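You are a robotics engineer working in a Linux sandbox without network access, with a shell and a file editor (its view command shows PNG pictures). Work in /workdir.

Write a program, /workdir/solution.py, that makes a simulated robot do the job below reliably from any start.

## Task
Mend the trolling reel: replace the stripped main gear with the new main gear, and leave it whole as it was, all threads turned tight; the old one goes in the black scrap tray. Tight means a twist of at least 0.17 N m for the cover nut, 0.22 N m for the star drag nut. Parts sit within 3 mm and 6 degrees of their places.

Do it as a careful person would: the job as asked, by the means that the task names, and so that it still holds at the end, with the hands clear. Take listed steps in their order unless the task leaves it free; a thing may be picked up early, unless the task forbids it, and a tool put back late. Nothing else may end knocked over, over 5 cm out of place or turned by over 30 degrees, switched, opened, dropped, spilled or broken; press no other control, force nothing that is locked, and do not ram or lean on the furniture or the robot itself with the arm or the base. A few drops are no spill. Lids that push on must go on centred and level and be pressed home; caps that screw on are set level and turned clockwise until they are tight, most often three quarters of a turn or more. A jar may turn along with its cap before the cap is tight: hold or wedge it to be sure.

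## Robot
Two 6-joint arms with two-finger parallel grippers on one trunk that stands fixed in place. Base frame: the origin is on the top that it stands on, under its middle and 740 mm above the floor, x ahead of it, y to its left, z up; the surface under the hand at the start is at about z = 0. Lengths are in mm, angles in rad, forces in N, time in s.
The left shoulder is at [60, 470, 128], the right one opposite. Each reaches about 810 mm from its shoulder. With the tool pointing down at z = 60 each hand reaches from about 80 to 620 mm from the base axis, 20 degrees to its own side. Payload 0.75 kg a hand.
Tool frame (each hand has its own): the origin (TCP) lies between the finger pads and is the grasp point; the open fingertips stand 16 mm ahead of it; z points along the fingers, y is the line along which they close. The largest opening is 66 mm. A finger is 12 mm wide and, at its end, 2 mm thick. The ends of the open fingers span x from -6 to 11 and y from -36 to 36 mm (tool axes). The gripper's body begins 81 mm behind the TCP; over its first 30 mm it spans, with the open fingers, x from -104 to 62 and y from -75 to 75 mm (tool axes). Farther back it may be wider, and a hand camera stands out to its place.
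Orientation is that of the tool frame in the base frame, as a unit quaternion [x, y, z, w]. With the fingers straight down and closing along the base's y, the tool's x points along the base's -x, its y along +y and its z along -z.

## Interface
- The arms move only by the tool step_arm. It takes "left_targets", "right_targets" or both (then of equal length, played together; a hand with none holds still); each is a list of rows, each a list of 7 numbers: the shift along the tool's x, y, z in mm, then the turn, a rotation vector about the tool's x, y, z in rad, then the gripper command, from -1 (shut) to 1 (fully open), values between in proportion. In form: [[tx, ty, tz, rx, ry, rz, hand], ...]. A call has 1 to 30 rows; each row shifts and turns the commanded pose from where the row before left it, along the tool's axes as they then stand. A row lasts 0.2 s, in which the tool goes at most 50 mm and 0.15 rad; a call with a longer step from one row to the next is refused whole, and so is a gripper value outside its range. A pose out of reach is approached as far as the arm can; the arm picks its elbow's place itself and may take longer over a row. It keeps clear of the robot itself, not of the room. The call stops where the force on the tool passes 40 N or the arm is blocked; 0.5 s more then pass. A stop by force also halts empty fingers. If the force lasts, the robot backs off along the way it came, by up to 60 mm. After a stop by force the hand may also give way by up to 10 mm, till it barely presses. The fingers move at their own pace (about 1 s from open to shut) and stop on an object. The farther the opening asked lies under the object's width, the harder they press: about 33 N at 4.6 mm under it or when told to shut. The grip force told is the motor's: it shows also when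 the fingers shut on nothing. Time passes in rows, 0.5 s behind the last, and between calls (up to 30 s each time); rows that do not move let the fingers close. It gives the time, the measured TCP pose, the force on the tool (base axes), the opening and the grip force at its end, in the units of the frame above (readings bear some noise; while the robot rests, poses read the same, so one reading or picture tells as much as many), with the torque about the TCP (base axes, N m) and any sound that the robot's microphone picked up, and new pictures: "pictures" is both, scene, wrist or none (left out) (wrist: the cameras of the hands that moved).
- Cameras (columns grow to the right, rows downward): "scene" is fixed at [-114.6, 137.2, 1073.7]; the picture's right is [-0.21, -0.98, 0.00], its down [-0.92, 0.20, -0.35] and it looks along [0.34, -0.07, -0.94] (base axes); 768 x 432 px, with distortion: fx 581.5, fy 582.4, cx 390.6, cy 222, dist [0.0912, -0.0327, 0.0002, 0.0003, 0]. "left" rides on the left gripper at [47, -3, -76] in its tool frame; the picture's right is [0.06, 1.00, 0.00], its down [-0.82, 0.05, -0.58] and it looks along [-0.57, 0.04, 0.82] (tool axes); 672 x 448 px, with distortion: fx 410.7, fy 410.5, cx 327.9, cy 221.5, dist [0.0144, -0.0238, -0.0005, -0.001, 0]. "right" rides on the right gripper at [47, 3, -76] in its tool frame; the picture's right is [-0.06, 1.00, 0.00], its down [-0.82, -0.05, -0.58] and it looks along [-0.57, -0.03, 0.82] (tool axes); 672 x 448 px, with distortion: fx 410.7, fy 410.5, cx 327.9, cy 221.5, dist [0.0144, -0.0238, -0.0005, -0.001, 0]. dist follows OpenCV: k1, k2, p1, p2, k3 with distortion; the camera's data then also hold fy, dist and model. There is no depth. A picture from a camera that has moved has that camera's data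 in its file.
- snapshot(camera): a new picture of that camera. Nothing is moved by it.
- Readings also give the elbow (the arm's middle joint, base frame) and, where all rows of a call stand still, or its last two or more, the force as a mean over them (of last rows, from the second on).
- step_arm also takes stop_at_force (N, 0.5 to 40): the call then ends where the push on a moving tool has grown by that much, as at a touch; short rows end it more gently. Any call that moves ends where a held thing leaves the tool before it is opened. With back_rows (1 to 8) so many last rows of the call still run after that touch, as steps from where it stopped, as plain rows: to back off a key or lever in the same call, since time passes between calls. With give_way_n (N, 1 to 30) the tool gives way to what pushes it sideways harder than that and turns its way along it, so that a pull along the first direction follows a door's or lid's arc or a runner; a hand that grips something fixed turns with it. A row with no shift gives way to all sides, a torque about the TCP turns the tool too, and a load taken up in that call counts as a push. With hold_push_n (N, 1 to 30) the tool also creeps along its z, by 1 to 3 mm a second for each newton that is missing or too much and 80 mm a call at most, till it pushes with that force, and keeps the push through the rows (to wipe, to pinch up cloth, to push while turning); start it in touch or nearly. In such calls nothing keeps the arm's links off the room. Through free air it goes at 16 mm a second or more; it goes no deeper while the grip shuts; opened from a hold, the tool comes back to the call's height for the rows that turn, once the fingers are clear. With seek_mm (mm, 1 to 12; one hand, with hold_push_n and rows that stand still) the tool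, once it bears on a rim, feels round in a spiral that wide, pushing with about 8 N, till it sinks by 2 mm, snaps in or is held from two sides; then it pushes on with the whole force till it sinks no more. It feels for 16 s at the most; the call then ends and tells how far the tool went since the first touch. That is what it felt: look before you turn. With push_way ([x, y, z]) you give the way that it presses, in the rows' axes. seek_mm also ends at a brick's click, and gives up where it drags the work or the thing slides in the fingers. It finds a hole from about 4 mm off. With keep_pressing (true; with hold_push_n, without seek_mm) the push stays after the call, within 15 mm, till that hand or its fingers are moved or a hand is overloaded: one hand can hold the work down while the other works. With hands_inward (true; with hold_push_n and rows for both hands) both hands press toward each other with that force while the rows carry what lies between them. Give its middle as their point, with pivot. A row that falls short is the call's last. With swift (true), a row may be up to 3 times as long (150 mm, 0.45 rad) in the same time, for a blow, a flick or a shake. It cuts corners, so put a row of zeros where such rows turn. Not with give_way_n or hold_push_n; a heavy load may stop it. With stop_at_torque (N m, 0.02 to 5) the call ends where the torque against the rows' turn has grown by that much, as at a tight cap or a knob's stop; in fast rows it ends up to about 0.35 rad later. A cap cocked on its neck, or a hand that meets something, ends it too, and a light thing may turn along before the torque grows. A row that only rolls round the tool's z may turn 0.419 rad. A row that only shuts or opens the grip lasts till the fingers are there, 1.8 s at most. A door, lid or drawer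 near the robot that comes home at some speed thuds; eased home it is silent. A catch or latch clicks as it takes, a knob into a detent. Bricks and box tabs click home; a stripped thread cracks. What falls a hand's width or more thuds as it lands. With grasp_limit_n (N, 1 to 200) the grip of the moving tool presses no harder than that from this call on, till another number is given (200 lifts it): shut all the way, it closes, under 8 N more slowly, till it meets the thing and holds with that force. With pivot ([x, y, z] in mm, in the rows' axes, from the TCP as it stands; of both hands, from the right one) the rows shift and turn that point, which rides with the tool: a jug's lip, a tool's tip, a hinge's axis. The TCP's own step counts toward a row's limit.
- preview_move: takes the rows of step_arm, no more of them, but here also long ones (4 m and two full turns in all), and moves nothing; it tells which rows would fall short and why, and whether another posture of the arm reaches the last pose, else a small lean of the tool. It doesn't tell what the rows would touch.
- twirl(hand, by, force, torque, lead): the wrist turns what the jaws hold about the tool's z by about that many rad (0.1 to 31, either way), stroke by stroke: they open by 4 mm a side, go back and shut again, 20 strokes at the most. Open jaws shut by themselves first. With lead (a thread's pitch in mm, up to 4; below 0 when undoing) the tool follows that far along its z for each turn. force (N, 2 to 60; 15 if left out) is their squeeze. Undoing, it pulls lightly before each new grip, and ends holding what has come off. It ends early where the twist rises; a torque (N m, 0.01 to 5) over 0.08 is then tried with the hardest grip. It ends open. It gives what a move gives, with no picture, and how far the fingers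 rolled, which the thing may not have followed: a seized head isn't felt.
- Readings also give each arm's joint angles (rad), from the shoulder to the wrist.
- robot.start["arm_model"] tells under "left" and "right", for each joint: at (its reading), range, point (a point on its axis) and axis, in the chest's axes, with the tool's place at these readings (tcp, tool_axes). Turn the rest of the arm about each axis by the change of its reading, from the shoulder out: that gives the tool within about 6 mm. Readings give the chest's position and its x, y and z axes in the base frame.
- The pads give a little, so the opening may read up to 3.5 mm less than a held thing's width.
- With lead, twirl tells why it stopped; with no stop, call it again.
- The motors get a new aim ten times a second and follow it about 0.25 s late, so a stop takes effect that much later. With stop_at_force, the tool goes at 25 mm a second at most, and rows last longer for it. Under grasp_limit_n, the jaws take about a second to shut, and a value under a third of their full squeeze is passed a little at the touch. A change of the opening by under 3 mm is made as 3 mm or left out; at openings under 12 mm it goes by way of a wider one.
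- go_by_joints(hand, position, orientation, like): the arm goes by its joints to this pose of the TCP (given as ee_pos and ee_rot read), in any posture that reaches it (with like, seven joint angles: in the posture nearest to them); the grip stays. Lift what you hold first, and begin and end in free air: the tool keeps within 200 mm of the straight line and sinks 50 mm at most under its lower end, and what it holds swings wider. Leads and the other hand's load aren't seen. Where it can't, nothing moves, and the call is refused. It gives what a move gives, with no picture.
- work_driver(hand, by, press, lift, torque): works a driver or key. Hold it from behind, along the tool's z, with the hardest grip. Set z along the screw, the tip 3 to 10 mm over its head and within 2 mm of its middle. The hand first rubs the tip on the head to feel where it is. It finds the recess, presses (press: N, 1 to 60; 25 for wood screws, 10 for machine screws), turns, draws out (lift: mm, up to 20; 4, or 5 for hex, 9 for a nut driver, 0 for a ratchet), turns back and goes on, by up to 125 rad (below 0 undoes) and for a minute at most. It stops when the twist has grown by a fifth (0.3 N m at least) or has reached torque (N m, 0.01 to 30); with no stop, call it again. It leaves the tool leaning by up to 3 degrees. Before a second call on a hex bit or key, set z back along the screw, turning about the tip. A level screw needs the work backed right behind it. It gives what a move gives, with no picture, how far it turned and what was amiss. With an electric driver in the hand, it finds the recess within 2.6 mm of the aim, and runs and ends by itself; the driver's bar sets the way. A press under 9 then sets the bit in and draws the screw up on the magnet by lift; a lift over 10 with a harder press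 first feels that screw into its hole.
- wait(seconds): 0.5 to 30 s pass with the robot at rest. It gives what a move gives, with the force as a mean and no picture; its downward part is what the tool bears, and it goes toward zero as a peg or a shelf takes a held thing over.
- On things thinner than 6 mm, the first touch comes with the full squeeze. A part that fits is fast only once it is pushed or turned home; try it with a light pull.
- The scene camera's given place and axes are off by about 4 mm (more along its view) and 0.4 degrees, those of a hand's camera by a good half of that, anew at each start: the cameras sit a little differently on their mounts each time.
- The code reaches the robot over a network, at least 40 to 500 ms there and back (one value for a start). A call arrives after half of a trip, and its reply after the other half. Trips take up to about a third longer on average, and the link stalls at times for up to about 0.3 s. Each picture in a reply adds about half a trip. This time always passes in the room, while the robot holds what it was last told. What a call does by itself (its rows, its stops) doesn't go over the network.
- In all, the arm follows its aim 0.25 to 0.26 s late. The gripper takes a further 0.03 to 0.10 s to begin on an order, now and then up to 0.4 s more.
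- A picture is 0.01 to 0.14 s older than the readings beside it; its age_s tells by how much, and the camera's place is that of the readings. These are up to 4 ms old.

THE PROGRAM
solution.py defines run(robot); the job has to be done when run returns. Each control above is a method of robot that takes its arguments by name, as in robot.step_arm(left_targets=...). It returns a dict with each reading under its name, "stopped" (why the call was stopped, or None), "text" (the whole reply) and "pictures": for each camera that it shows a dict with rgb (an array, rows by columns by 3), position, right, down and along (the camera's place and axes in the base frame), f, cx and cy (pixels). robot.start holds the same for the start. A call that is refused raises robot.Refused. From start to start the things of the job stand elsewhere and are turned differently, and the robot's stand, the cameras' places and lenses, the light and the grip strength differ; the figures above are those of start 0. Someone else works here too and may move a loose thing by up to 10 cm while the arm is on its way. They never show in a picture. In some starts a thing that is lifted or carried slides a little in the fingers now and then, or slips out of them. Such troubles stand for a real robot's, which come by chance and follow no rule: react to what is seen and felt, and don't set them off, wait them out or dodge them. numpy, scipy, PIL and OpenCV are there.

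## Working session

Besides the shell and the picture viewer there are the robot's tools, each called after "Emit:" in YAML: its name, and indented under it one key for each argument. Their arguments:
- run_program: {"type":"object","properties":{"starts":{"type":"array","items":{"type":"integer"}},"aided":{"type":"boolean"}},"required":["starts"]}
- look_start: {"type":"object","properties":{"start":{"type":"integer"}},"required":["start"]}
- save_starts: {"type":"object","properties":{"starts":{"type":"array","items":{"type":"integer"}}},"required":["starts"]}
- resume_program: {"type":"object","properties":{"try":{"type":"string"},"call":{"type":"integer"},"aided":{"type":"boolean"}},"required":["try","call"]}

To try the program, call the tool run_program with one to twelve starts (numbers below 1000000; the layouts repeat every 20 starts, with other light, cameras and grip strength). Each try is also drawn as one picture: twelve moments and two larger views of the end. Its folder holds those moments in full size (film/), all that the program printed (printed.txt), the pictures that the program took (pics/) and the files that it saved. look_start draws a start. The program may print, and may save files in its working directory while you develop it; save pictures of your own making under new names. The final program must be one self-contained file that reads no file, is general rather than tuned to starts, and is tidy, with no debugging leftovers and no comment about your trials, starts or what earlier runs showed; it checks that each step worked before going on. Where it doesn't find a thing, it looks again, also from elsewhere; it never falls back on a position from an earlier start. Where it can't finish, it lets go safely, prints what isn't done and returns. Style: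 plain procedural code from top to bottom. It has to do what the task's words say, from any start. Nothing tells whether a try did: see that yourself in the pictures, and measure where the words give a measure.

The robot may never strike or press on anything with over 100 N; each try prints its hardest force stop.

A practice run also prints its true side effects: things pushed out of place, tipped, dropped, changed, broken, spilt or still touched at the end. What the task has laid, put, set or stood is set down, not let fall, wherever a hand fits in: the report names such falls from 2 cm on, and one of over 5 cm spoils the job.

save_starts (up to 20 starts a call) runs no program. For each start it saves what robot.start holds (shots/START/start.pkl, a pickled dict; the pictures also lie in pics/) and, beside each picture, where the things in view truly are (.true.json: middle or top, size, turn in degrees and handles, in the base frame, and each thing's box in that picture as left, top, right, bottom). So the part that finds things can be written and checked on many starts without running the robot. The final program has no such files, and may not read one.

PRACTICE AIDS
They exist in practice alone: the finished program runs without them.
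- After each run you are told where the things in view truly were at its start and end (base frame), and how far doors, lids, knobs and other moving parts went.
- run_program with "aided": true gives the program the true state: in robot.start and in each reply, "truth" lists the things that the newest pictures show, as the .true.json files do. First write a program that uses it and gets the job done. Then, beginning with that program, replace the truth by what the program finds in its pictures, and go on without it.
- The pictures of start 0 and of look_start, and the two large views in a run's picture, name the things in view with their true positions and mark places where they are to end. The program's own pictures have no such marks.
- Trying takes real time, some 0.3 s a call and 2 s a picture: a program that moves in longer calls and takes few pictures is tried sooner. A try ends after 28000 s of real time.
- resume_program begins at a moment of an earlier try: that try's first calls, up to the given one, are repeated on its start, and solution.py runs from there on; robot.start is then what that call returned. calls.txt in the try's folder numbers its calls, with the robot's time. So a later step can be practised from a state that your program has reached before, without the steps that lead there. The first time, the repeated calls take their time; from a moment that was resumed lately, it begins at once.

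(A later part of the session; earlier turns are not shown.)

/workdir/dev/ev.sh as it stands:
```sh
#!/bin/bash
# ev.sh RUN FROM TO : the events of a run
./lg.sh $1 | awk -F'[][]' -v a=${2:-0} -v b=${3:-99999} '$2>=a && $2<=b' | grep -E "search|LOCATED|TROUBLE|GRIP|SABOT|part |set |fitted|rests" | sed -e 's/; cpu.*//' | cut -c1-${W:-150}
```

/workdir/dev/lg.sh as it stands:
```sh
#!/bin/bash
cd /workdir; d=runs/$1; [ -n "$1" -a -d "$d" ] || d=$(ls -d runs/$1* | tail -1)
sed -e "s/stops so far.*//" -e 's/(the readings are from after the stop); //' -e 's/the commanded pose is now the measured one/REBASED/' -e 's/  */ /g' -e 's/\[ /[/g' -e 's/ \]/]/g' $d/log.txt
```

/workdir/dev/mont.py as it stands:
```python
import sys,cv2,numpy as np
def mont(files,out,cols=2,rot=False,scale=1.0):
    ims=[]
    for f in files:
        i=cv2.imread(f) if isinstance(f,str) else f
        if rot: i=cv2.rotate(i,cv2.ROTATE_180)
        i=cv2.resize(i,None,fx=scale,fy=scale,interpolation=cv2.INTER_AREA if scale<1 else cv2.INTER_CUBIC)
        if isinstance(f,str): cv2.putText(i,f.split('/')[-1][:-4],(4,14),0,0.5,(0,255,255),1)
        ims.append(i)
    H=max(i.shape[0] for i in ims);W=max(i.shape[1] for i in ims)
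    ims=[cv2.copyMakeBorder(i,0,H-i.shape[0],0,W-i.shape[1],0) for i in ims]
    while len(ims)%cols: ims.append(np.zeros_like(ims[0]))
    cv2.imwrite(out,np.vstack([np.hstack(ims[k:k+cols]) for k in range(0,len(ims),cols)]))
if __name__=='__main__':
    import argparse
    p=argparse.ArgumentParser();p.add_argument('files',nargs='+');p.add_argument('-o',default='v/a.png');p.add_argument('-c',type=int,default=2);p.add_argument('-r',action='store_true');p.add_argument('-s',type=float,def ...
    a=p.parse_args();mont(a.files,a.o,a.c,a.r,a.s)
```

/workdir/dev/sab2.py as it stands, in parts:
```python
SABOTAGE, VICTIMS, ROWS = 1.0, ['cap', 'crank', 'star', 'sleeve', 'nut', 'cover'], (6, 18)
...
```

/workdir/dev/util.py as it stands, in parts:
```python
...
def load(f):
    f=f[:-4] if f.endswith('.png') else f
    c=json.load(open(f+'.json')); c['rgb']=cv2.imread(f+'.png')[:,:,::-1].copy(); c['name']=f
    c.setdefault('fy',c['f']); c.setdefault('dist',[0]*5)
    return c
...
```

Emit:
run_program:
  starts: [115,116,117,118,119,120]
  aided: true

```text
start 115: the program ran to its end; ended at 1228 s after 755 calls; force stops 0; side effects: troll scrap was pushed out of place; picture: runs/034_start115/film.png
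truly, at the start (base frame, mm): trolling reel middle [217.0, 12.0, 96.0], turned -113.0 degrees; new main gear middle [249.0, 229.0, 13.0], turned -83.0 degrees; side cover middle [216.0, 10.0, 117.0], turned -113.0 degrees; reel crank middle [205.0, -16.0, 187.0], turned -113.0 degrees; cover nut middle [220.0, 21.0, 142.0], turned -113.0 degrees; star drag nut middle [205.0, -16.0, 164.0], turned -113.0 degrees; crank cap middle [205.0, -16.0, 189.0], turned -113.0 degrees; black scrap tray top [213.0, -221.0, 4.0], turned -89.0 degrees; black scrap tray middle [213.0, -221.0, 15.0], turned -89.0 degrees; gear change leaflet middle [570.0, -55.0, 133.0], turned -92.0 degrees; white spares tray middle [249.0, 229.0, 8.0], turned -83.0 degrees; decoy motor middle [580.0, 390.0, 27.0], turned 102.0 degrees
truly, at the end (base frame, mm): trolling reel middle [217.0, 12.0, 96.0], turned -113.0 degrees; new main gear middle [249.0, 229.0, 13.0], turned -83.0 degrees; drag drum middle [205.0, -16.0, 119.0], turned -113.0 degrees; side cover middle [445.0, -587.0, 25.0], turned -107.0 degrees; spacer sleeve middle [290.0, -546.0, 8.0], turned 162.0 degrees; reel crank middle [286.0, -622.0, 18.0], turned -35.0 degrees; cover nut middle [341.0, -547.0, 13.0], turned -83.0 degrees; star drag nut middle [270.0, -461.0, 10.0], turned 61.0 degrees; crank cap middle [245.0, -548.0, 9.0], turned -58.0 degrees; stripped main gear middle [205.0, -16.0, 105.0], turned -113.0 degrees; black scrap tray top [295.0, -418.0, 4.0], turned -88.0 degrees; black scrap tray middle [295.0, -418.0, 15.0], turned -88.0 degrees; white spares tray middle [249.0, 229.0, 8.0], turned -83.0 degrees; decoy motor middle [580.0, 390.0, 27.0], turned 102.0 degrees
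Mishap: the crank cap has slipped from the fingers.
Mishap: the crank has slipped from the fingers.
Mishap: the star drag nut has slipped from the fingers.
Mishap: the spacer sleeve has slipped from the fingers.
Mishap: the cover nut has slipped from the fingers.
Mishap: the side cover has slipped from the fingers.
The reel is mended.

start 116: the program ran to its end; ended at 1382 s after 817 calls; force stops 0; side effects: none; picture: runs/034_start116/film.png
truly, at the start (base frame, mm): trolling reel middle [203.0, -9.0, 96.0], turned -79.0 degrees; new main gear middle [218.0, 235.0, 13.0], turned -78.0 degrees; side cover middle [203.0, -11.0, 117.0], turned -79.0 degrees; reel crank middle [208.0, -39.0, 187.0], turned -79.0 degrees; cover nut middle [201.0, 0.0, 142.0], turned -79.0 degrees; star drag nut middle [208.0, -39.0, 164.0], turned -79.0 degrees; crank cap middle [208.0, -39.0, 189.0], turned -79.0 degrees; black scrap tray top [168.0, -281.0, 4.0], turned -88.0 degrees; black scrap tray middle [168.0, -281.0, 15.0], turned -88.0 degrees; gear change leaflet middle [525.0, -120.0, 133.0], turned -90.0 degrees; decoy motor middle [530.0, 340.0, 27.0], turned 102.0 degrees; white spares tray middle [218.0, 235.0, 8.0], turned -78.0 degrees
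truly, at the end (base frame, mm): trolling reel middle [203.0, -9.0, 96.0], turned -79.0 degrees; new main gear middle [218.0, 235.0, 13.0], turned -78.0 degrees; drag drum middle [209.0, -39.0, 119.0], turned -79.0 degrees; side cover middle [451.0, -590.0, 25.0], turned -107.0 degrees; spacer sleeve middle [302.0, -553.0, 8.0], turned 152.0 degrees; reel crank middle [297.0, -630.0, 18.0], turned 147.0 degrees; cover nut middle [349.0, -550.0, 13.0], turned -36.0 degrees; star drag nut middle [282.0, -479.0, 6.0], turned -119.0 degrees; crank cap middle [51.0, -36.0, 10.0], turned 42.0 degrees; stripped main gear middle [209.0, -39.0, 105.0], turned -79.0 degrees; black scrap tray top [165.0, -286.0, 4.0], turned -88.0 degrees; black scrap tray middle [165.0, -286.0, 15.0], turned -88.0 degrees; decoy motor middle [530.0, 340.0, 27.0], turned 102.0 degrees; white spares tray middle [218.0, 235.0, 8.0], turned -78.0 degrees
Mishap: the crank cap has slipped from the fingers.
Mishap: the hand has no room to take the crank cap.
Mishap: the hand has no room to take the crank cap.
Mishap: the hand has no room to take the crank cap.
Mishap: the hand has no room to take the crank cap.
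FAILED cap
Mishap: the crank has slipped from the fingers.
Mishap: the star drag nut has slipped from the fingers.
Mishap: the spacer sleeve has slipped from the fingers.
Mishap: the cover nut has slipped from the fingers.
Mishap: the side cover has slipped from the fingers.
The reel is mended.

start 117: the program ran to its end; ended at 1205 s after 828 calls; force stops 1, the hardest at 40 N; side effects: none; picture: runs/034_start117/film.png
truly, at the start (base frame, mm): trolling reel middle [233.0, 27.0, 96.0], turned -91.0 degrees; new main gear middle [257.0, 236.0, 13.0], turned -74.0 degrees; side cover middle [233.0, 25.0, 117.0], turned -91.0 degrees; spacer sleeve middle [232.0, -3.0, 150.0], turned -91.0 degrees; reel crank middle [232.0, -3.0, 187.0], turned -91.0 degrees; cover nut middle [233.0, 37.0, 142.0], turned -91.0 degrees; star drag nut middle [232.0, -3.0, 164.0], turned -91.0 degrees; crank cap middle [232.0, -3.0, 189.0], turned -91.0 degrees; black scrap tray top [260.0, -224.0, 4.0], turned -89.0 degrees; black scrap tray middle [260.0, -224.0, 15.0], turned -89.0 degrees; white spares tray middle [257.0, 236.0, 8.0], turned -74.0 degrees; gear change leaflet middle [550.0, -71.0, 133.0], turned -88.0 degrees
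truly, at the end (base frame, mm): trolling reel middle [233.0, 26.0, 96.0], turned -91.0 degrees; new main gear middle [257.0, 236.0, 13.0], turned -74.0 degrees; drag drum middle [232.0, -4.0, 119.0], turned -91.0 degrees; side cover middle [445.0, -589.0, 25.0], turned -107.0 degrees; reel crank middle [289.0, -626.0, 18.0], turned 146.0 degrees; cover nut middle [344.0, -549.0, 13.0], turned -134.0 degrees; star drag nut middle [274.0, -452.0, 6.0], turned 64.0 degrees; crank cap middle [247.0, -553.0, 9.0], turned 146.0 degrees; stripped main gear middle [232.0, -4.0, 105.0], turned -91.0 degrees; black scrap tray top [261.0, -224.0, 4.0], turned -90.0 degrees; white spares tray middle [257.0, 236.0, 8.0], turned -74.0 degrees; black scrap tray middle [261.0, -224.0, 15.0], turned -90.0 degrees
Mishap: the crank cap has slipped from the fingers.
Mishap: the crank has slipped from the fingers.
Mishap: the star drag nut has slipped from the fingers.
Mishap: the fingers have missed the star drag nut.
Mishap: the spacer sleeve has slipped from the fingers.
Mishap: the hand has no room to take the spacer sleeve.
Mishap: the hand has no room to take the spacer sleeve.
Mishap: the hand has no room to take the spacer sleeve.
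Mishap: the hand has no room to take the spacer sleeve.
FAILED sleeve
Mishap: the cover nut has slipped from the fingers.
Mishap: the side cover has slipped from the fingers.
The reel is mended.

start 118: the program ran to its end; ended at 1464 s after 787 calls; force stops 0; side effects: quiver motor was pushed out of place; quiver motor is still touched; picture: runs/034_start118/film.png
truly, at the start (base frame, mm): trolling reel middle [173.0, -68.0, 96.0], turned -78.0 degrees; new main gear middle [193.0, 199.0, 13.0], turned -113.0 degrees; side cover middle [174.0, -70.0, 117.0], turned -78.0 degrees; reel crank middle [180.0, -97.0, 187.0], turned -78.0 degrees; cover nut middle [171.0, -58.0, 142.0], turned -78.0 degrees; star drag nut middle [180.0, -97.0, 164.0], turned -78.0 degrees; crank cap middle [180.0, -97.0, 189.0], turned -78.0 degrees; black scrap tray top [191.0, -276.0, 4.0], turned -86.0 degrees; black scrap tray middle [191.0, -276.0, 15.0], turned -86.0 degrees; gear change leaflet middle [502.0, -84.0, 133.0], turned -91.0 degrees; decoy motor middle [530.0, 340.0, 27.0], turned 102.0 degrees; white spares tray middle [193.0, 199.0, 8.0], turned -113.0 degrees
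truly, at the end (base frame, mm): trolling reel middle [173.0, -69.0, 96.0], turned -78.0 degrees; new main gear middle [193.0, 199.0, 13.0], turned -113.0 degrees; side cover middle [173.0, -72.0, 117.0], turned -78.0 degrees; spacer sleeve middle [272.0, -555.0, 8.0], turned 161.0 degrees; reel crank middle [266.0, -630.0, 18.0], turned 144.0 degrees; cover nut middle [361.0, -5.0, 11.0], turned -134.0 degrees; star drag nut middle [258.0, -483.0, 6.0], turned 177.0 degrees; black scrap tray top [191.0, -278.0, 4.0], turned -86.0 degrees; decoy motor middle [107.0, 76.0, 27.0], turned 129.0 degrees; white spares tray middle [193.0, 199.0, 8.0], turned -113.0 degrees; black scrap tray middle [191.0, -278.0, 15.0], turned -86.0 degrees; gear change leaflet middle [502.0, -90.0, 133.0], turned -92.0 degrees
Mishap: the crank cap has slipped from the fingers.
Mishap: the hand has no room to take the crank cap.
Mishap: the hand has no room to take the crank cap.
Mishap: the hand has no room to take the crank cap.
Mishap: the hand has no room to take the crank cap.
FAILED cap
Mishap: the crank has slipped from the fingers.
Mishap: the star drag nut has slipped from the fingers.
Mishap: the spacer sleeve has slipped from the fingers.
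Mishap: the cover nut has slipped from the fingers.
Mishap: the cover nut does not come to rest on the table.
Mishap: the cover nut does not come to rest on the table.
Mishap: the cover nut does not come to rest on the table.
Mishap: the cover nut does not come to rest on the table.
FAILED nut
Not done: take off the cover nut; take off the side cover.
The hands could not be drawn back: there is no room to set the cover nut down.

start 119: the program ran to its end; ended at 1924 s after 975 calls; force stops 0; side effects: none; picture: runs/034_start119/film.png
truly, at the start (base frame, mm): trolling reel middle [143.0, -13.0, 96.0], turned -86.0 degrees; new main gear middle [150.0, 275.0, 13.0], turned -111.0 degrees; side cover middle [143.0, -15.0, 117.0], turned -86.0 degrees; reel crank middle [145.0, -43.0, 187.0], turned -86.0 degrees; cover nut middle [143.0, -3.0, 142.0], turned -86.0 degrees; star drag nut middle [145.0, -43.0, 164.0], turned -86.0 degrees; crank cap middle [145.0, -43.0, 189.0], turned -86.0 degrees; black scrap tray top [170.0, -226.0, 4.0], turned -90.0 degrees; black scrap tray middle [170.0, -226.0, 15.0], turned -90.0 degrees; decoy motor middle [480.0, 390.0, 27.0], turned 102.0 degrees; gear change leaflet middle [485.0, -31.0, 133.0], turned -90.0 degrees; white spares tray middle [150.0, 275.0, 8.0], turned -111.0 degrees
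truly, at the end (base frame, mm): trolling reel middle [143.0, -13.0, 96.0], turned -86.0 degrees; new main gear middle [150.0, 275.0, 13.0], turned -111.0 degrees; drag drum middle [145.0, -43.0, 119.0], turned -86.0 degrees; side cover middle [445.0, -586.0, 25.0], turned -107.0 degrees; spacer sleeve middle [148.0, -179.0, 47.0], turned 102.0 degrees; reel crank middle [153.0, -171.0, 22.0], turned -78.0 degrees; cover nut middle [342.0, -546.0, 13.0], turned -74.0 degrees; star drag nut middle [271.0, -474.0, 6.0], turned -119.0 degrees; stripped main gear middle [145.0, -43.0, 105.0], turned -86.0 degrees; black scrap tray top [170.0, -228.0, 4.0], turned -88.0 degrees; decoy motor middle [480.0, 390.0, 27.0], turned 102.0 degrees; white spares tray middle [150.0, 275.0, 8.0], turned -111.0 degrees; black scrap tray middle [170.0, -228.0, 15.0], turned -88.0 degrees
Mishap: the crank cap has slipped from the fingers.
Mishap: the crank cap is not where it was.
Mishap: the crank cap is not where it was.
Mishap: the crank cap is not where it was.
Mishap: the crank cap is not where it was.
FAILED cap
Mishap: the crank has slipped from the fingers.
Mishap: the crank is nowhere to be seen.
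Mishap: gone.
Mishap: gone.
Mishap: gone.
FAILED crank
Mishap: the star drag nut has slipped from the fingers.
Mishap: the spacer sleeve has slipped from the fingers.
Mishap: the hand has no room to take the spacer sleeve.
Mishap: the hand has no room to take the spacer sleeve.
Mishap: the hand has no room to take the spacer sleeve.
Mishap: the hand has no room to take the spacer sleeve.
FAILED sleeve
Mishap: the cover nut has slipped from the fingers.
Mishap: the side cover has slipped from the fingers.
Mishap: a place is out of reach.
The reel is mended.

start 120: the program ran to its end; ended at 1073 s after 642 calls; force stops 0; side effects: none; picture: runs/034_start120/film.png
truly, at the start (base frame, mm): trolling reel middle [218.0, -14.0, 96.0], turned -55.0 degrees; new main gear middle [213.0, 205.0, 13.0], turned -97.0 degrees; side cover middle [219.0, -16.0, 117.0], turned -55.0 degrees; reel crank middle [236.0, -38.0, 187.0], turned -55.0 degrees; cover nut middle [213.0, -6.0, 142.0], turned -55.0 degrees; star drag nut middle [236.0, -38.0, 164.0], turned -55.0 degrees; crank cap middle [236.0, -38.0, 189.0], turned -55.0 degrees; black scrap tray top [200.0, -279.0, 4.0], turned -89.0 degrees; gear change leaflet middle [523.0, -143.0, 133.0], turned -87.0 degrees; black scrap tray middle [200.0, -279.0, 15.0], turned -89.0 degrees; decoy motor middle [530.0, 340.0, 27.0], turned 102.0 degrees; white spares tray middle [213.0, 205.0, 8.0], turned -97.0 degrees
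truly, at the end (base frame, mm): trolling reel middle [218.0, -14.0, 96.0], turned -55.0 degrees; new main gear middle [213.0, 205.0, 13.0], turned -97.0 degrees; drag drum middle [236.0, -38.0, 119.0], turned -55.0 degrees; side cover middle [445.0, -586.0, 25.0], turned -107.0 degrees; spacer sleeve middle [291.0, -546.0, 8.0], turned 152.0 degrees; reel crank middle [290.0, -624.0, 18.0], turned 147.0 degrees; cover nut middle [340.0, -546.0, 13.0], turned 45.0 degrees; star drag nut middle [271.0, -449.0, 6.0], turned 62.0 degrees; crank cap middle [241.0, -546.0, 9.0], turned 157.0 degrees; stripped main gear middle [236.0, -38.0, 105.0], turned -55.0 degrees; black scrap tray top [202.0, -284.0, 4.0], turned -92.0 degrees; black scrap tray middle [202.0, -284.0, 15.0], turned -92.0 degrees; decoy motor middle [530.0, 340.0, 27.0], turned 102.0 degrees; white spares tray middle [213.0, 205.0, 8.0], turned -97.0 degrees; gear change leaflet middle [523.0, -143.0, 133.0], turned -87.0 degrees
Mishap: the crank cap has slipped from the fingers.
Mishap: the crank has slipped from the fingers.
Mishap: the star drag nut has slipped from the fingers.
Mishap: the spacer sleeve has slipped from the fingers.
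Mishap: the cover nut has slipped from the fingers.
Mishap: the side cover has slipped from the fingers.
The reel is mended.
```

```bash
cd /workdir/dev; for s in 115 116 117 118 119 120; do echo == $s; ./lg.sh 034_start$s | grep -E "SABOT|LOCATED|FAILED" | grep -v "LOCATED tray" | awk '!(seen[$2 $3]++ > 0 && $2=="LOCATED")' | sed -e 's/truth//' | cut -c1-130; done
```

```text
== 115
[36] SABOTAGE cap [208.6, -121.4, 251.4]
[60] LOCATED cap [284.83 -132.33 9.59] [-0.63 -0.78 0.03]  ([280.0, -134.0, 10.0], -38.0, 90)
[174] SABOTAGE crank [212.2, -99.5, 228.0]
[192] LOCATED crank [210.28 -87.42 20.69] [0. -0. 1.]  ([210.0, -84.0, 40.0], -160.0, 0)
[331] SABOTAGE star [223.2, -148.1, 222.7]
[361] LOCATED star [178.46 -269.34 0.55] [0.02 -0.01 1.]  ([181.0, -268.0, 10.0], 76.0, 180)
[402] SABOTAGE sleeve [202.7, -11.3, 197.3]
[418] LOCATED sleeve [204.84 -20.28 146.02] [0.01 -0.01 1.]  ([204.0, -16.0, 150.0], -113.0, 0)
[621] SABOTAGE nut [216.3, 22.7, 223.5]
[638] LOCATED nut [221.33 17.52 136.24] [0.01 -0.01 1.]  ([220.0, 21.0, 148.0], 99.0, 0)
[692] SABOTAGE cover [202.4, -17.4, 234.5]
[709] LOCATED cover [206.61 -19.13 92.31] [-0.01 0.01 1.]  ([216.0, 10.0, 117.0], -113.0, 0)
== 116
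[31] SABOTAGE cap [207.6, -96.2, 247.7]
[45] LOCATED cap [49.16 -37.87 9.39] [-0.59 0.81 0.04]  ([51.0, -36.0, 10.0], 42.0, 90)
[94] FAILED cap ([51.0, -36.0, 10.0], 42.0, 90)
[117] SABOTAGE crank [209.9, -72.3, 219.3]
[135] LOCATED crank [298.6 -65.36 14.91] [0.93 -0.3 -0.2]  ([327.0, -71.0, 11.0], -106.0, 93)
[318] SABOTAGE star [248.4, -263.4, 190.7]
[336] LOCATED star [275.54 -146.04 -2.52] [0.01 -0.01 1.]  ([288.0, -146.0, 6.0], -172.0, 180)
[383] SABOTAGE sleeve [212.2, -74.4, 222.9]
[410] LOCATED sleeve [314.44 -327.27 6.79] [0.67 -0.74 -0.01]  ([331.0, -333.0, 9.0], 44.0, 90)
[691] SABOTAGE nut [207.8, -50.4, 231.8]
[708] LOCATED nut [199.96 -39.19 170.39] [0.01 -0.02 1.]  ([208.0, -39.0, 181.0], 51.0, 1)
[752] SABOTAGE cover [208.7, -28.4, 181.9]
[769] LOCATED cover [199.66 -37.77 89.22] [0.01 -0.01 1.]  ([203.0, -11.0, 117.0], -79.0, 0)
== 117
[35] SABOTAGE cap [232.0, -74.8, 245.6]
[60] LOCATED cap [5.39 -359.39 9.73] [-1. 0.02 -0.]  ([2.0, -358.0, 10.0], -93.0, 90)
[167] SABOTAGE crank [233.7, -31.4, 218.8]
[184] LOCATED crank [359.8 -110.8 -0.7] [0. -0.01 1.]  ([365.0, -110.0, 18.0], -99.0, 0)
[291] SABOTAGE star [250.2, -160.0, 226.8]
[313] LOCATED star [261.85 -332.41 -1.1] [0.01 0.02 1.]  ([267.0, -333.0, 6.0], 136.0, 180)
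[379] SABOTAGE sleeve [233.4, -37.4, 221.9]
[401] LOCATED sleeve [315.17 6.68 8.53] [1. 0.02 -0.01]  ([327.0, 6.0, 9.0], -87.0, 90)
[448] FAILED sleeve ([327.0, 6.0, 9.0], -87.0, 90)
[626] SABOTAGE nut [239.6, -57.5, 234.7]
[648] LOCATED nut [251.84 -116.21 12.98] [-0.04 1. 0.05]  ([256.0, -105.0, 12.0], 2.0, 90)
[767] SABOTAGE cover [232.3, 1.2, 195.6]
[784] LOCATED cover [228.03 -2.51 91.61] [-0. 0. 1.]  ([233.0, 25.0, 117.0], -95.0, 0)
== 118
[32] SABOTAGE cap [199.4, -178.8, 241.7]
[49] LOCATED cap [224.12 -125.19 30.18] [-0.99 -0.16 -0.02]  ([210.0, -129.0, 32.0], 9.0, 90)
[97] FAILED cap ([210.0, -129.0, 32.0], 9.0, 90)
[119] SABOTAGE crank [207.1, -203.4, 220.9]
[137] LOCATED crank [198.54 -179.24 -0.92] [-0.01 -0.02 1.]  ([192.0, -182.0, 18.0], -165.0, 0)
[272] SABOTAGE star [239.6, -354.6, 171.6]
[289] LOCATED star [224.71 -291.58 1.28] [-0.01 -0.02 1.]  ([216.0, -295.0, 10.0], -130.0, 0)
[357] SABOTAGE sleeve [192.3, -107.4, 212.9]
[375] LOCATED sleeve [182.92 -97.26 141.53] [-0.01 -0.01 1.]  ([178.0, -99.0, 150.0], -78.0, 0)
[564] SABOTAGE nut [197.9, -121.5, 234.8]
[728] LOCATED nut [543.66 344.39 11.16] [-0.12 -0.07 0.99]  ([361.0, -5.0, 11.0], -134.0, 74)
[777] FAILED nut ([361.0, -5.0, 11.0], -134.0, 74)
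== 119
[30] SABOTAGE cap [146.9, -68.8, 247.1]
[49] LOCATED cap [-42.58 -94.23 0.77] [0.01 -0.1 0.99]  ([-46.0, -90.0, 10.0], 179.0, 90)
[183] FAILED cap ([-46.0, -90.0, 10.0], 179.0, 90)
[209] SABOTAGE crank [155.0, -106.8, 220.8]
[425] FAILED crank ([153.0, -171.0, 22.0], -78.0, 180)
[511] SABOTAGE star [224.6, -306.6, 166.9]
[528] LOCATED star [238.55 -376.88 -0.71] [0.01 -0.05 1.]  ([237.0, -370.0, 11.0], -117.0, 173)
[570] SABOTAGE sleeve [159.5, -99.6, 226.5]
[592] LOCATED sleeve [138.98 -145.7 8.78] [-0.01 -1. 0.]  ([148.0, -179.0, 47.0], 102.0, 180)
[630] FAILED sleeve ([148.0, -179.0, 47.0], 102.0, 180)
[801] SABOTAGE nut [135.7, -0.2, 238.5]
[817] LOCATED nut [145.35 -4.26 135.49] [0.01 -0.05 1.]  ([143.0, -3.0, 148.0], -122.0, 0)
[867] SABOTAGE cover [144.6, -42.5, 263.1]
[884] LOCATED cover [140.2 -47.79 115.18] [0.13 0.09 0.99]  ([144.0, -18.0, 141.0], -86.0, 10)
== 120
[30] SABOTAGE cap [234.3, -38.5, 231.2]
[49] LOCATED cap [240.17 -45.5 181.77] [0.02 0.03 1.]  ([235.0, -39.0, 190.0], -55.0, 0)
[98] SABOTAGE crank [239.6, -118.7, 221.3]
[116] LOCATED crank [301.85 -108.8 -1.56] [0. -0.01 1.]  ([298.0, -101.0, 18.0], -150.0, 0)
[254] SABOTAGE star [246.8, -173.5, 225.4]
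[270] LOCATED star [286.35 -204.17 -2.17] [0.02 0.02 1.]  ([285.0, -197.0, 6.0], -104.0, 0)
[309] SABOTAGE sleeve [233.4, -37.9, 217.0]
[327] LOCATED sleeve [242.01 -44.95 143.28] [-0.02 0.01 1.]  ([237.0, -38.0, 150.0], -64.0, 0)
[518] SABOTAGE nut [221.6, -53.8, 233.4]
[534] LOCATED nut [226.44 -43.92 142.62] [-0.02 -0.05 1.]  ([219.0, -40.0, 155.0], 100.0, 0)
[577] SABOTAGE cover [237.5, -38.3, 244.3]
[596] LOCATED cover [242.36 -43.05 93.09] [0.01 0. 1.]  ([219.0, -16.0, 117.0], -51.0, 0)
```

```bash
cd /workdir/dev; cat > real.py <<'E'
import glob,re
for f in sorted(glob.glob('/workdir/runs/*/log.txt')):
    t=open(f).read().split('\n'); sab=None
    for i,l in enumerate(t):
        m=re.match(r'\[(\d+)\] SABOTAGE',l)
        if m: sab=m[1]
        m=re.match(r'\[(\d+)\] TROUBLE (.*slipped.*)',l)
        if m and m[1]!=sab: print(f.split('/')[-2],m[1],m[2][:90])
E
python3 real.py; grep -l "slip" ../runs/0[12]*/printed.txt | wc -l; grep -h -i "slip" ../runs/0[12][0-8]*/printed.txt | cut -c1-100 | sort | uniq -c | sort -rn | head -20
```

```text
029_start0 1204 the crank has slipped from the fingers [ 286.83 -629.05   41.05]
029_start3 61 the crank has slipped from the fingers [167.17 -35.87 232.1 ]
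029_start3 548 the cover nut has slipped from the fingers [164.27  50.07 206.83]
032_start7 76 the crank has slipped from the fingers [ 357.6  -418.56  149.46]
033_start114 544 the new gear has slipped from the fingers [ 299.67 -470.42  297.54]
2
```

```bash
cd /workdir/runs; for d in 01* 02[0-8]*; do f=$d/log.txt; [ -f $f ] || continue; grep -H -i -E "left the tool|slipped|lost" $f | sed -e 's/  */ /g' -e 's/ z \[.*roll/ /' | cut -c1-170 | head -3; done; grep -h -i -E "slip|lost|mishap" 01*/printed.txt 02[0-8]*/printed.txt | cut -c1-120 | sort | uniq -c | head -20; ls -d 01* 02[0-8]* | tr '\n' ' '
```

```text
016_start0/log.txt:[394] roll tcp [-39.89 -1.99 176.9 ]  -0.03 ['stops so far: 1, the hardest at 43 N', 'stopped in row 1 (right hand): the held thing left the tool; the 
016_start0/log.txt:[408] up tcp [-33.49 16.8 194.42]  -0.19 ['stops so far: 2, the hardest at 43 N', 'stopped in row 12 (right hand): the held thing left the tool; the co
017_start0/log.txt:[480] roll tcp [-38.3 -3.51 179.99]  -1.69 ['stops so far: 1, the hardest at 43 N', 'stopped in row 5 (right hand): the held thing left the tool; the c
021_start1/log.txt:[164] STOP pad [ 288.3 -548.9 34.4]  -0.29 heard: thud stopped in row 5 (right hand): the held thing left the tool; the commanded pose is now the measu
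022_start0/log.txt:[54] TROUBLE lost the crank
022_start17/log.txt:[455] TROUBLE lost the new
022_start2/log.txt:[416] TROUBLE lost the new
022_start3/log.txt:[485] TROUBLE lost the new
026_start0/log.txt:[58] STOP pad [ 2.1 -2.2 205.4]  -0.99 stopped in row 1 (right hand): the held thing left the tool; the commanded pose is now the measured one
026_start0/log.txt:[60] TROUBLE lost the crank
028_start4/log.txt:[54] STOP pad [ 272.3 -566.6 77.5]  -0.44 heard: thud stopped in row 17 (right hand): the held thing left the tool; the commanded pose is now the measu
028_start5/log.txt:[439] STOP pad [ 4.9 -0.7 186.4]  -0.03 stopped in row 11 (right hand): the held thing left the tool; the commanded pose is now the measured one
      1 TROUBLE lost the crank 54 step 2
      1 TROUBLE lost the crank 60 step 2
      1 TROUBLE lost the new 416 step 9
      1 TROUBLE lost the new 455 step 9
      1 TROUBLE lost the new 485 step 9
010_start0 011_start0 012_start0 013_start0 013_start7 014_start0 015_start0 016_start0 017_start0 018_start0 019_start0 020_start0 021_start0 021_start1 021_start17 022_start0 022_start17 022_start2 022_start3 023_start1 023_start17 023_start3 023_start8 024_start1 025_start1 025_start17 026_start0 026_start17 027_start0 027_start17 028_start0 028_start1 028_start17 028_start2 028_start4 028_start5 
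```

```bash
cd /workdir/dev; export OMP_NUM_THREADS=1; ./lg.sh 034_start115 | awk -F'[][]' '$2>=355 && $2<=392' | grep -vE "settle|surprise|lower" | sed -e 's/; cpu.*//' | cut -c1-175; W=140 ./ev.sh 034_start118 560 640; W=140 ./ev.sh 034_start119 209 250 | head -8; python3 vw.py 034_start115:363 034_start115:367 034_start117:401 034_start118:49 034_start119:226 034_start119:884 -c 3 -s 0.75 -o 2>&1 | tail -1; ls ../runs/034_start119/cam_2[0-3]* ../runs/034_start115/cam_36*
```

```text
[355] search star 0.08 [173. -270. 2.] 1; 0.07 [243. 231. 0.] 0; 0.07 [243. 231. 0.] 0
[357] search star 0.09 [248. 187. -1.] 2; 0.09 [248. 213. -1.] 0; 0.08 [246. 186. -1.] 2
[359] search star 0.51 [178. -269. 1.] 2; 0.48 [178. -269. 1.] 3; 0.46 [178. -269. 1.] 3
[361] search star 0.48 [178. -269. 1.] 1; 0.44 [179. -269. 1.] 0; 0.01 [184. -295. 27.] 9
[361] LOCATED star [178.46 -269.34 0.55] [0.02 -0.01 1.] truth ([181.0, -268.0, 10.0], 76.0, 180)
[361] GRIP right star True lean -0.0 66.0
[364] fits 0.83 0.76 0.83 0.76 [0. 0.]
[364] part star 0.83 [1.84 -1.98 1.47 0. 0. -0.5] [180.31 -271.32 2.02]
[367] fits 0.81 0.74 0.81 0.74 [0. 0.]
[367] part star 0.81 [-0.24 -0.04 1.45 0. 0. -0.08] [180.07 -271.36 3.47]
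[369] grip star pad [179.2 -272.1 4.3] z [-0.1 -0.2] lag [0.5 1.9 0.7 0.3 -0.2 0.3] w 47.4 F [0.2 -2.2 3.6] [0.54 -0.07 0.06] roll 0.75
[376] held star 0.79 [0.19 3. -0.26 -0.31 0.16 0.89] 0.78 [0.07 2.98 -0.12 -0.29 0.43 0.89]
[384] set star 5.1
[388] fits 0.83 0.75 0.83 0.75 [0. 0.]
[388] part star 0.83 [-0.09 0.64 -0.78 0. 0. -0.02] [267.47 -463.8 2.54]
[388] == checkpoint take_off star call 388 cpu 103
[391] see sleeve 0 0.83 [0.07 0.31 0.22 0.05 -0.06 0.09]
[391] fitted sleeve 0.85 [-0.02 -0.01 -0.28 0.01 0.02 -0.]
[564] SABOTAGE nut [197.9, -121.5, 234.8]
[564] TROUBLE the cover nut has slipped from the fingers [189.43 -106.74 238.87]
[578] search nut 0.11 [354. -5. 0.] 1
[580] search nut 0.24 [153. -200. 13.] 90; 0.19 [171. -170. 12.] 89; 0.17 [199. -175. 13.] 88
[583] search nut 0.23 [150. -206. 8.] 75; 0.21 [152. -206. 9.] 74; 0.20 [170. -178. 15.] 95
[588] search nut 0.21 [163. -188. 13.] 89; 0.18 [156. -181. 9.] 74; 0.17 [145. -203. 12.] 79
[590] search nut 0.23 [147. -206. 9.] 75; 0.21 [168. -188. 7.] 70; 0.16 [165. -178. 15.] 97
[595] search nut 0.27 [153. -205. 9.] 75; 0.23 [172. -188. 7.] 69; 0.22 [171. -178. 16.] 97
[599] search nut 0.16 [156. -180. 12.] 87; 0.15 [156. -182. 12.] 87; 0.14 [145. -205. 14.] 91
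[603] search nut 0.22 [148. -205. 10.] 77; 0.13 [167. -204. 8.] 75; 0.12 [158. -184. 14.] 91
[606] search nut 0.10 [112. -222. 40.] 89; 0.08 [158. -81. 142.] 93; 0.07 [252. 115. 13.] 93
[609] search nut 0.10 [219. 137. 5.] 69; 0.10 [238. 147. 12.] 94; 0.10 [195. 135. 8.] 79
[611] search nut 0.15 [234. 141. 7.] 73; 0.12 [203. 153. 8.] 73; 0.10 [264. 119. 14.] 96
[613] search nut 0.17 [186. 116. 14.] 101; 0.13 [234. 140. 8.] 80; 0.12 [217. 147. 9.] 79
[619] search nut 0.21 [191. -168. 8.] 75; 0.17 [192. -192. 13.] 93; 0.15 [160. -192. 8.] 75
[622] search nut 0.34 [541. 344. -0.] 0; 0.24 [556. 359. 8.] 74; 0.18 [356. -2. 0.] 0
[624] search nut 0.31 [544. 344. 11.] 7; 0.08 [568. 369. 7.] 71; 0.07 [548. 332. 12.] 90
[626] search nut 0.24 [540. 334. 11.] 6; 0.10 [534. 341. 13.] 90; 0.09 [528. 329. 12.] 88
[628] search nut 0.29 [544. 340. 11.] 6; 0.09 [539. 326. 16.] 95; 0.09 [547. 352. 13.] 91
[633] search nut cpu 177
[635] search nut cpu 179
[639] search nut cpu 180
[209] SABOTAGE crank [155.0, -106.8, 220.8]
[209] TROUBLE the crank has slipped from the fingers [160.54 -112.56 221.6]
[224] search crank 0.18 [141. -117. 19.] 97; 0.14 [162. -116. 19.] 97; 0.13 [141. -135. -0.] 5
[226] search crank 0.19 [145. -159. 16.] 93; 0.15 [147. -115. 17.] 99; 0.15 [144. -113. 13.] 88
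[230] search crank 0.18 [137. -110. 12.] 97; 0.14 [136. -156. 13.] 94; 0.13 [157. -169. 11.] 91
[234] search crank 0.19 [178. -170. 13.] 82; 0.16 [140. -114. 13.] 89; 0.12 [142. -116. 16.] 96
[238] search crank 0.23 [116. -215. 34.] 82; 0.21 [146. -113. 15.] 96; 0.13 [129. -116. 13.] 92
[241] search crank 0.16 [108. -226. 14.] 92
FileNotFoundError: [Errno 2] No such file or directory: '/workdir/runs/034_start115/cam_363.pkl'
../runs/034_start115/cam_361.pkl
../runs/034_start115/cam_364.pkl
../runs/034_start115/cam_367.pkl
../runs/034_start119/cam_201.pkl
../runs/034_start119/cam_208.pkl
../runs/034_start119/cam_222.pkl
../runs/034_start119/cam_224.pkl
../runs/034_start119/cam_226.pkl
../runs/034_start119/cam_230.pkl
../runs/034_start119/cam_234.pkl
../runs/034_start119/cam_238.pkl
```

```bash
cd /workdir/dev; export OMP_NUM_THREADS=1; python3 vw.py 034_start115:367 034_start117:401 034_start118:578 034_start118:590 034_start118:624 034_start119:226 -c 3 -s 0.8 -o 2>&1 | tail -1
```

```text
(no output)
```

View /workdir/v/a.png

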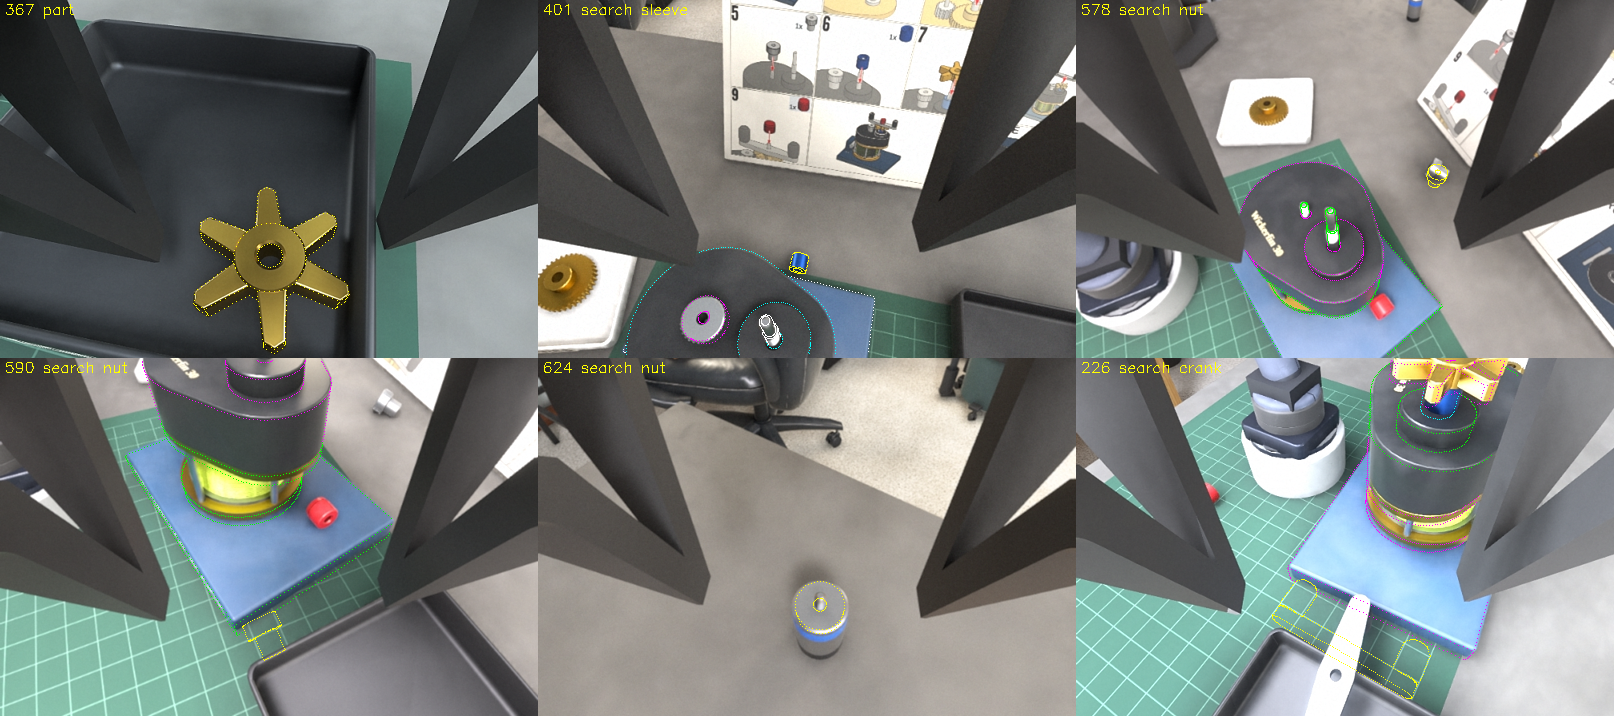

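```bash
cd /workdir/dev; export OMP_NUM_THREADS=1; python3 - <<'E'
import json,glob,cv2,numpy as np
for n in range(20):
    d=json.load(open(f'/workdir/shots/{n}/pics/000_scene.true.json')); d=[v for v in d.values() if isinstance(v,list)][0]
    for t in d:
        if 'leaflet' in t['name'] and n<20: print(n,{k:v for k,v in t.items() if k!='name'}) if n<4 else print(n,t['centre'],t['size'],t['yaw'],end=' | ')
from mont import mont
mont([cv2.imread(f'/workdir/shots/{n}/pics/000_scene.png')[...,::-1].copy() for n in (0,6,15,18)],'/workdir/v/a.png',2)
E
ls ../runs/034_start117/film | head -20; cat mont.py | head -8
```

```text
0 {'centre': [523.0, -143.0, 133.0], 'size': [420.0, 193.0, 265.0], 'yaw': -87.0, 'tilt': 0, 'foot_top_z': [0.0, 265.0], 'box': [343, -3, 568, 156]}
1 {'centre': [556.0, -193.0, 133.0], 'size': [420.0, 193.0, 265.0], 'yaw': -90.0, 'tilt': 0, 'foot_top_z': [0.0, 265.0], 'box': [378, -3, 611, 146]}
2 {'centre': [514.0, -99.0, 133.0], 'size': [420.0, 193.0, 265.0], 'yaw': -96.0, 'tilt': 0, 'foot_top_z': [0.0, 265.0], 'box': [376, -4, 633, 138]}
3 {'centre': [462.0, -72.0, 133.0], 'size': [420.0, 193.0, 265.0], 'yaw': -95.0, 'tilt': 0, 'foot_top_z': [0.0, 265.0], 'box': [427, 76, 611, 302]}
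4 [521.0, -45.0, 133.0] [420.0, 193.0, 265.0] -94.0 | 6 [447.0, -93.0, 133.0] [420.0, 193.0, 265.0] -95.0 | 7 [468.0, -102.0, 133.0] [420.0, 193.0, 265.0] -93.0 | 8 [504.0, -87.0, 133.0] [420.0, 193.0, 265.0] -92.0 | 9 [471.0, -102.0, 133.0] [420.0, 193.0, 265.0] -88.0 | 10 [503.0, -148.0, 133.0] [420.0, 193.0, 265.0] -94.0 | 11 [502.0, -42.0, 133.0] [420.0, 193.0, 265.0] -91.0 | 12 [511.0, -102.0, 133.0] [420.0, 193.0, 265.0] -95.0 | 13 [464.0, -34.0, 133.0] [420.0, 193.0, 265.0] -85.0 | 14 [565.0, -97.0, 133.0] [420.0, 193.0, 265.0] -91.0 | 15 [570.0, -55.0, 133.0] [420.0, 193.0, 265.0] -92.0 | 16 [525.0, -120.0, 133.0] [420.0, 193.0, 265.0] -90.0 | 17 [550.0, -71.0, 133.0] [420.0, 193.0, 265.0] -88.0 | 18 [502.0, -84.0, 133.0] [420.0, 193.0, 265.0] -91.0 | 19 [485.0, -31.0, 133.0] [420.0, 193.0, 265.0] -90.0 | 00_0s.png
01_58s.png
02_86s.png
03_147s.png
04_203s.png
05_280s.png
06_394s.png
07_553s.png
08_723s.png
09_891s.png
10_1042s.png
11_1205s.png
import sys,cv2,numpy as np
def mont(files,out,cols=2,rot=False,scale=1.0):
    ims=[]
    for f in files:
        i=cv2.imread(f) if isinstance(f,str) else f
        if rot: i=cv2.rotate(i,cv2.ROTATE_180)
        i=cv2.resize(i,None,fx=scale,fy=scale,interpolation=cv2.INTER_AREA if scale<1 else cv2.INTER_CUBIC)
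        if isinstance(f,str): cv2.putText(i,f.split('/')[-1][:-4],(4,14),0,0.5,(0,255,255),1)
```

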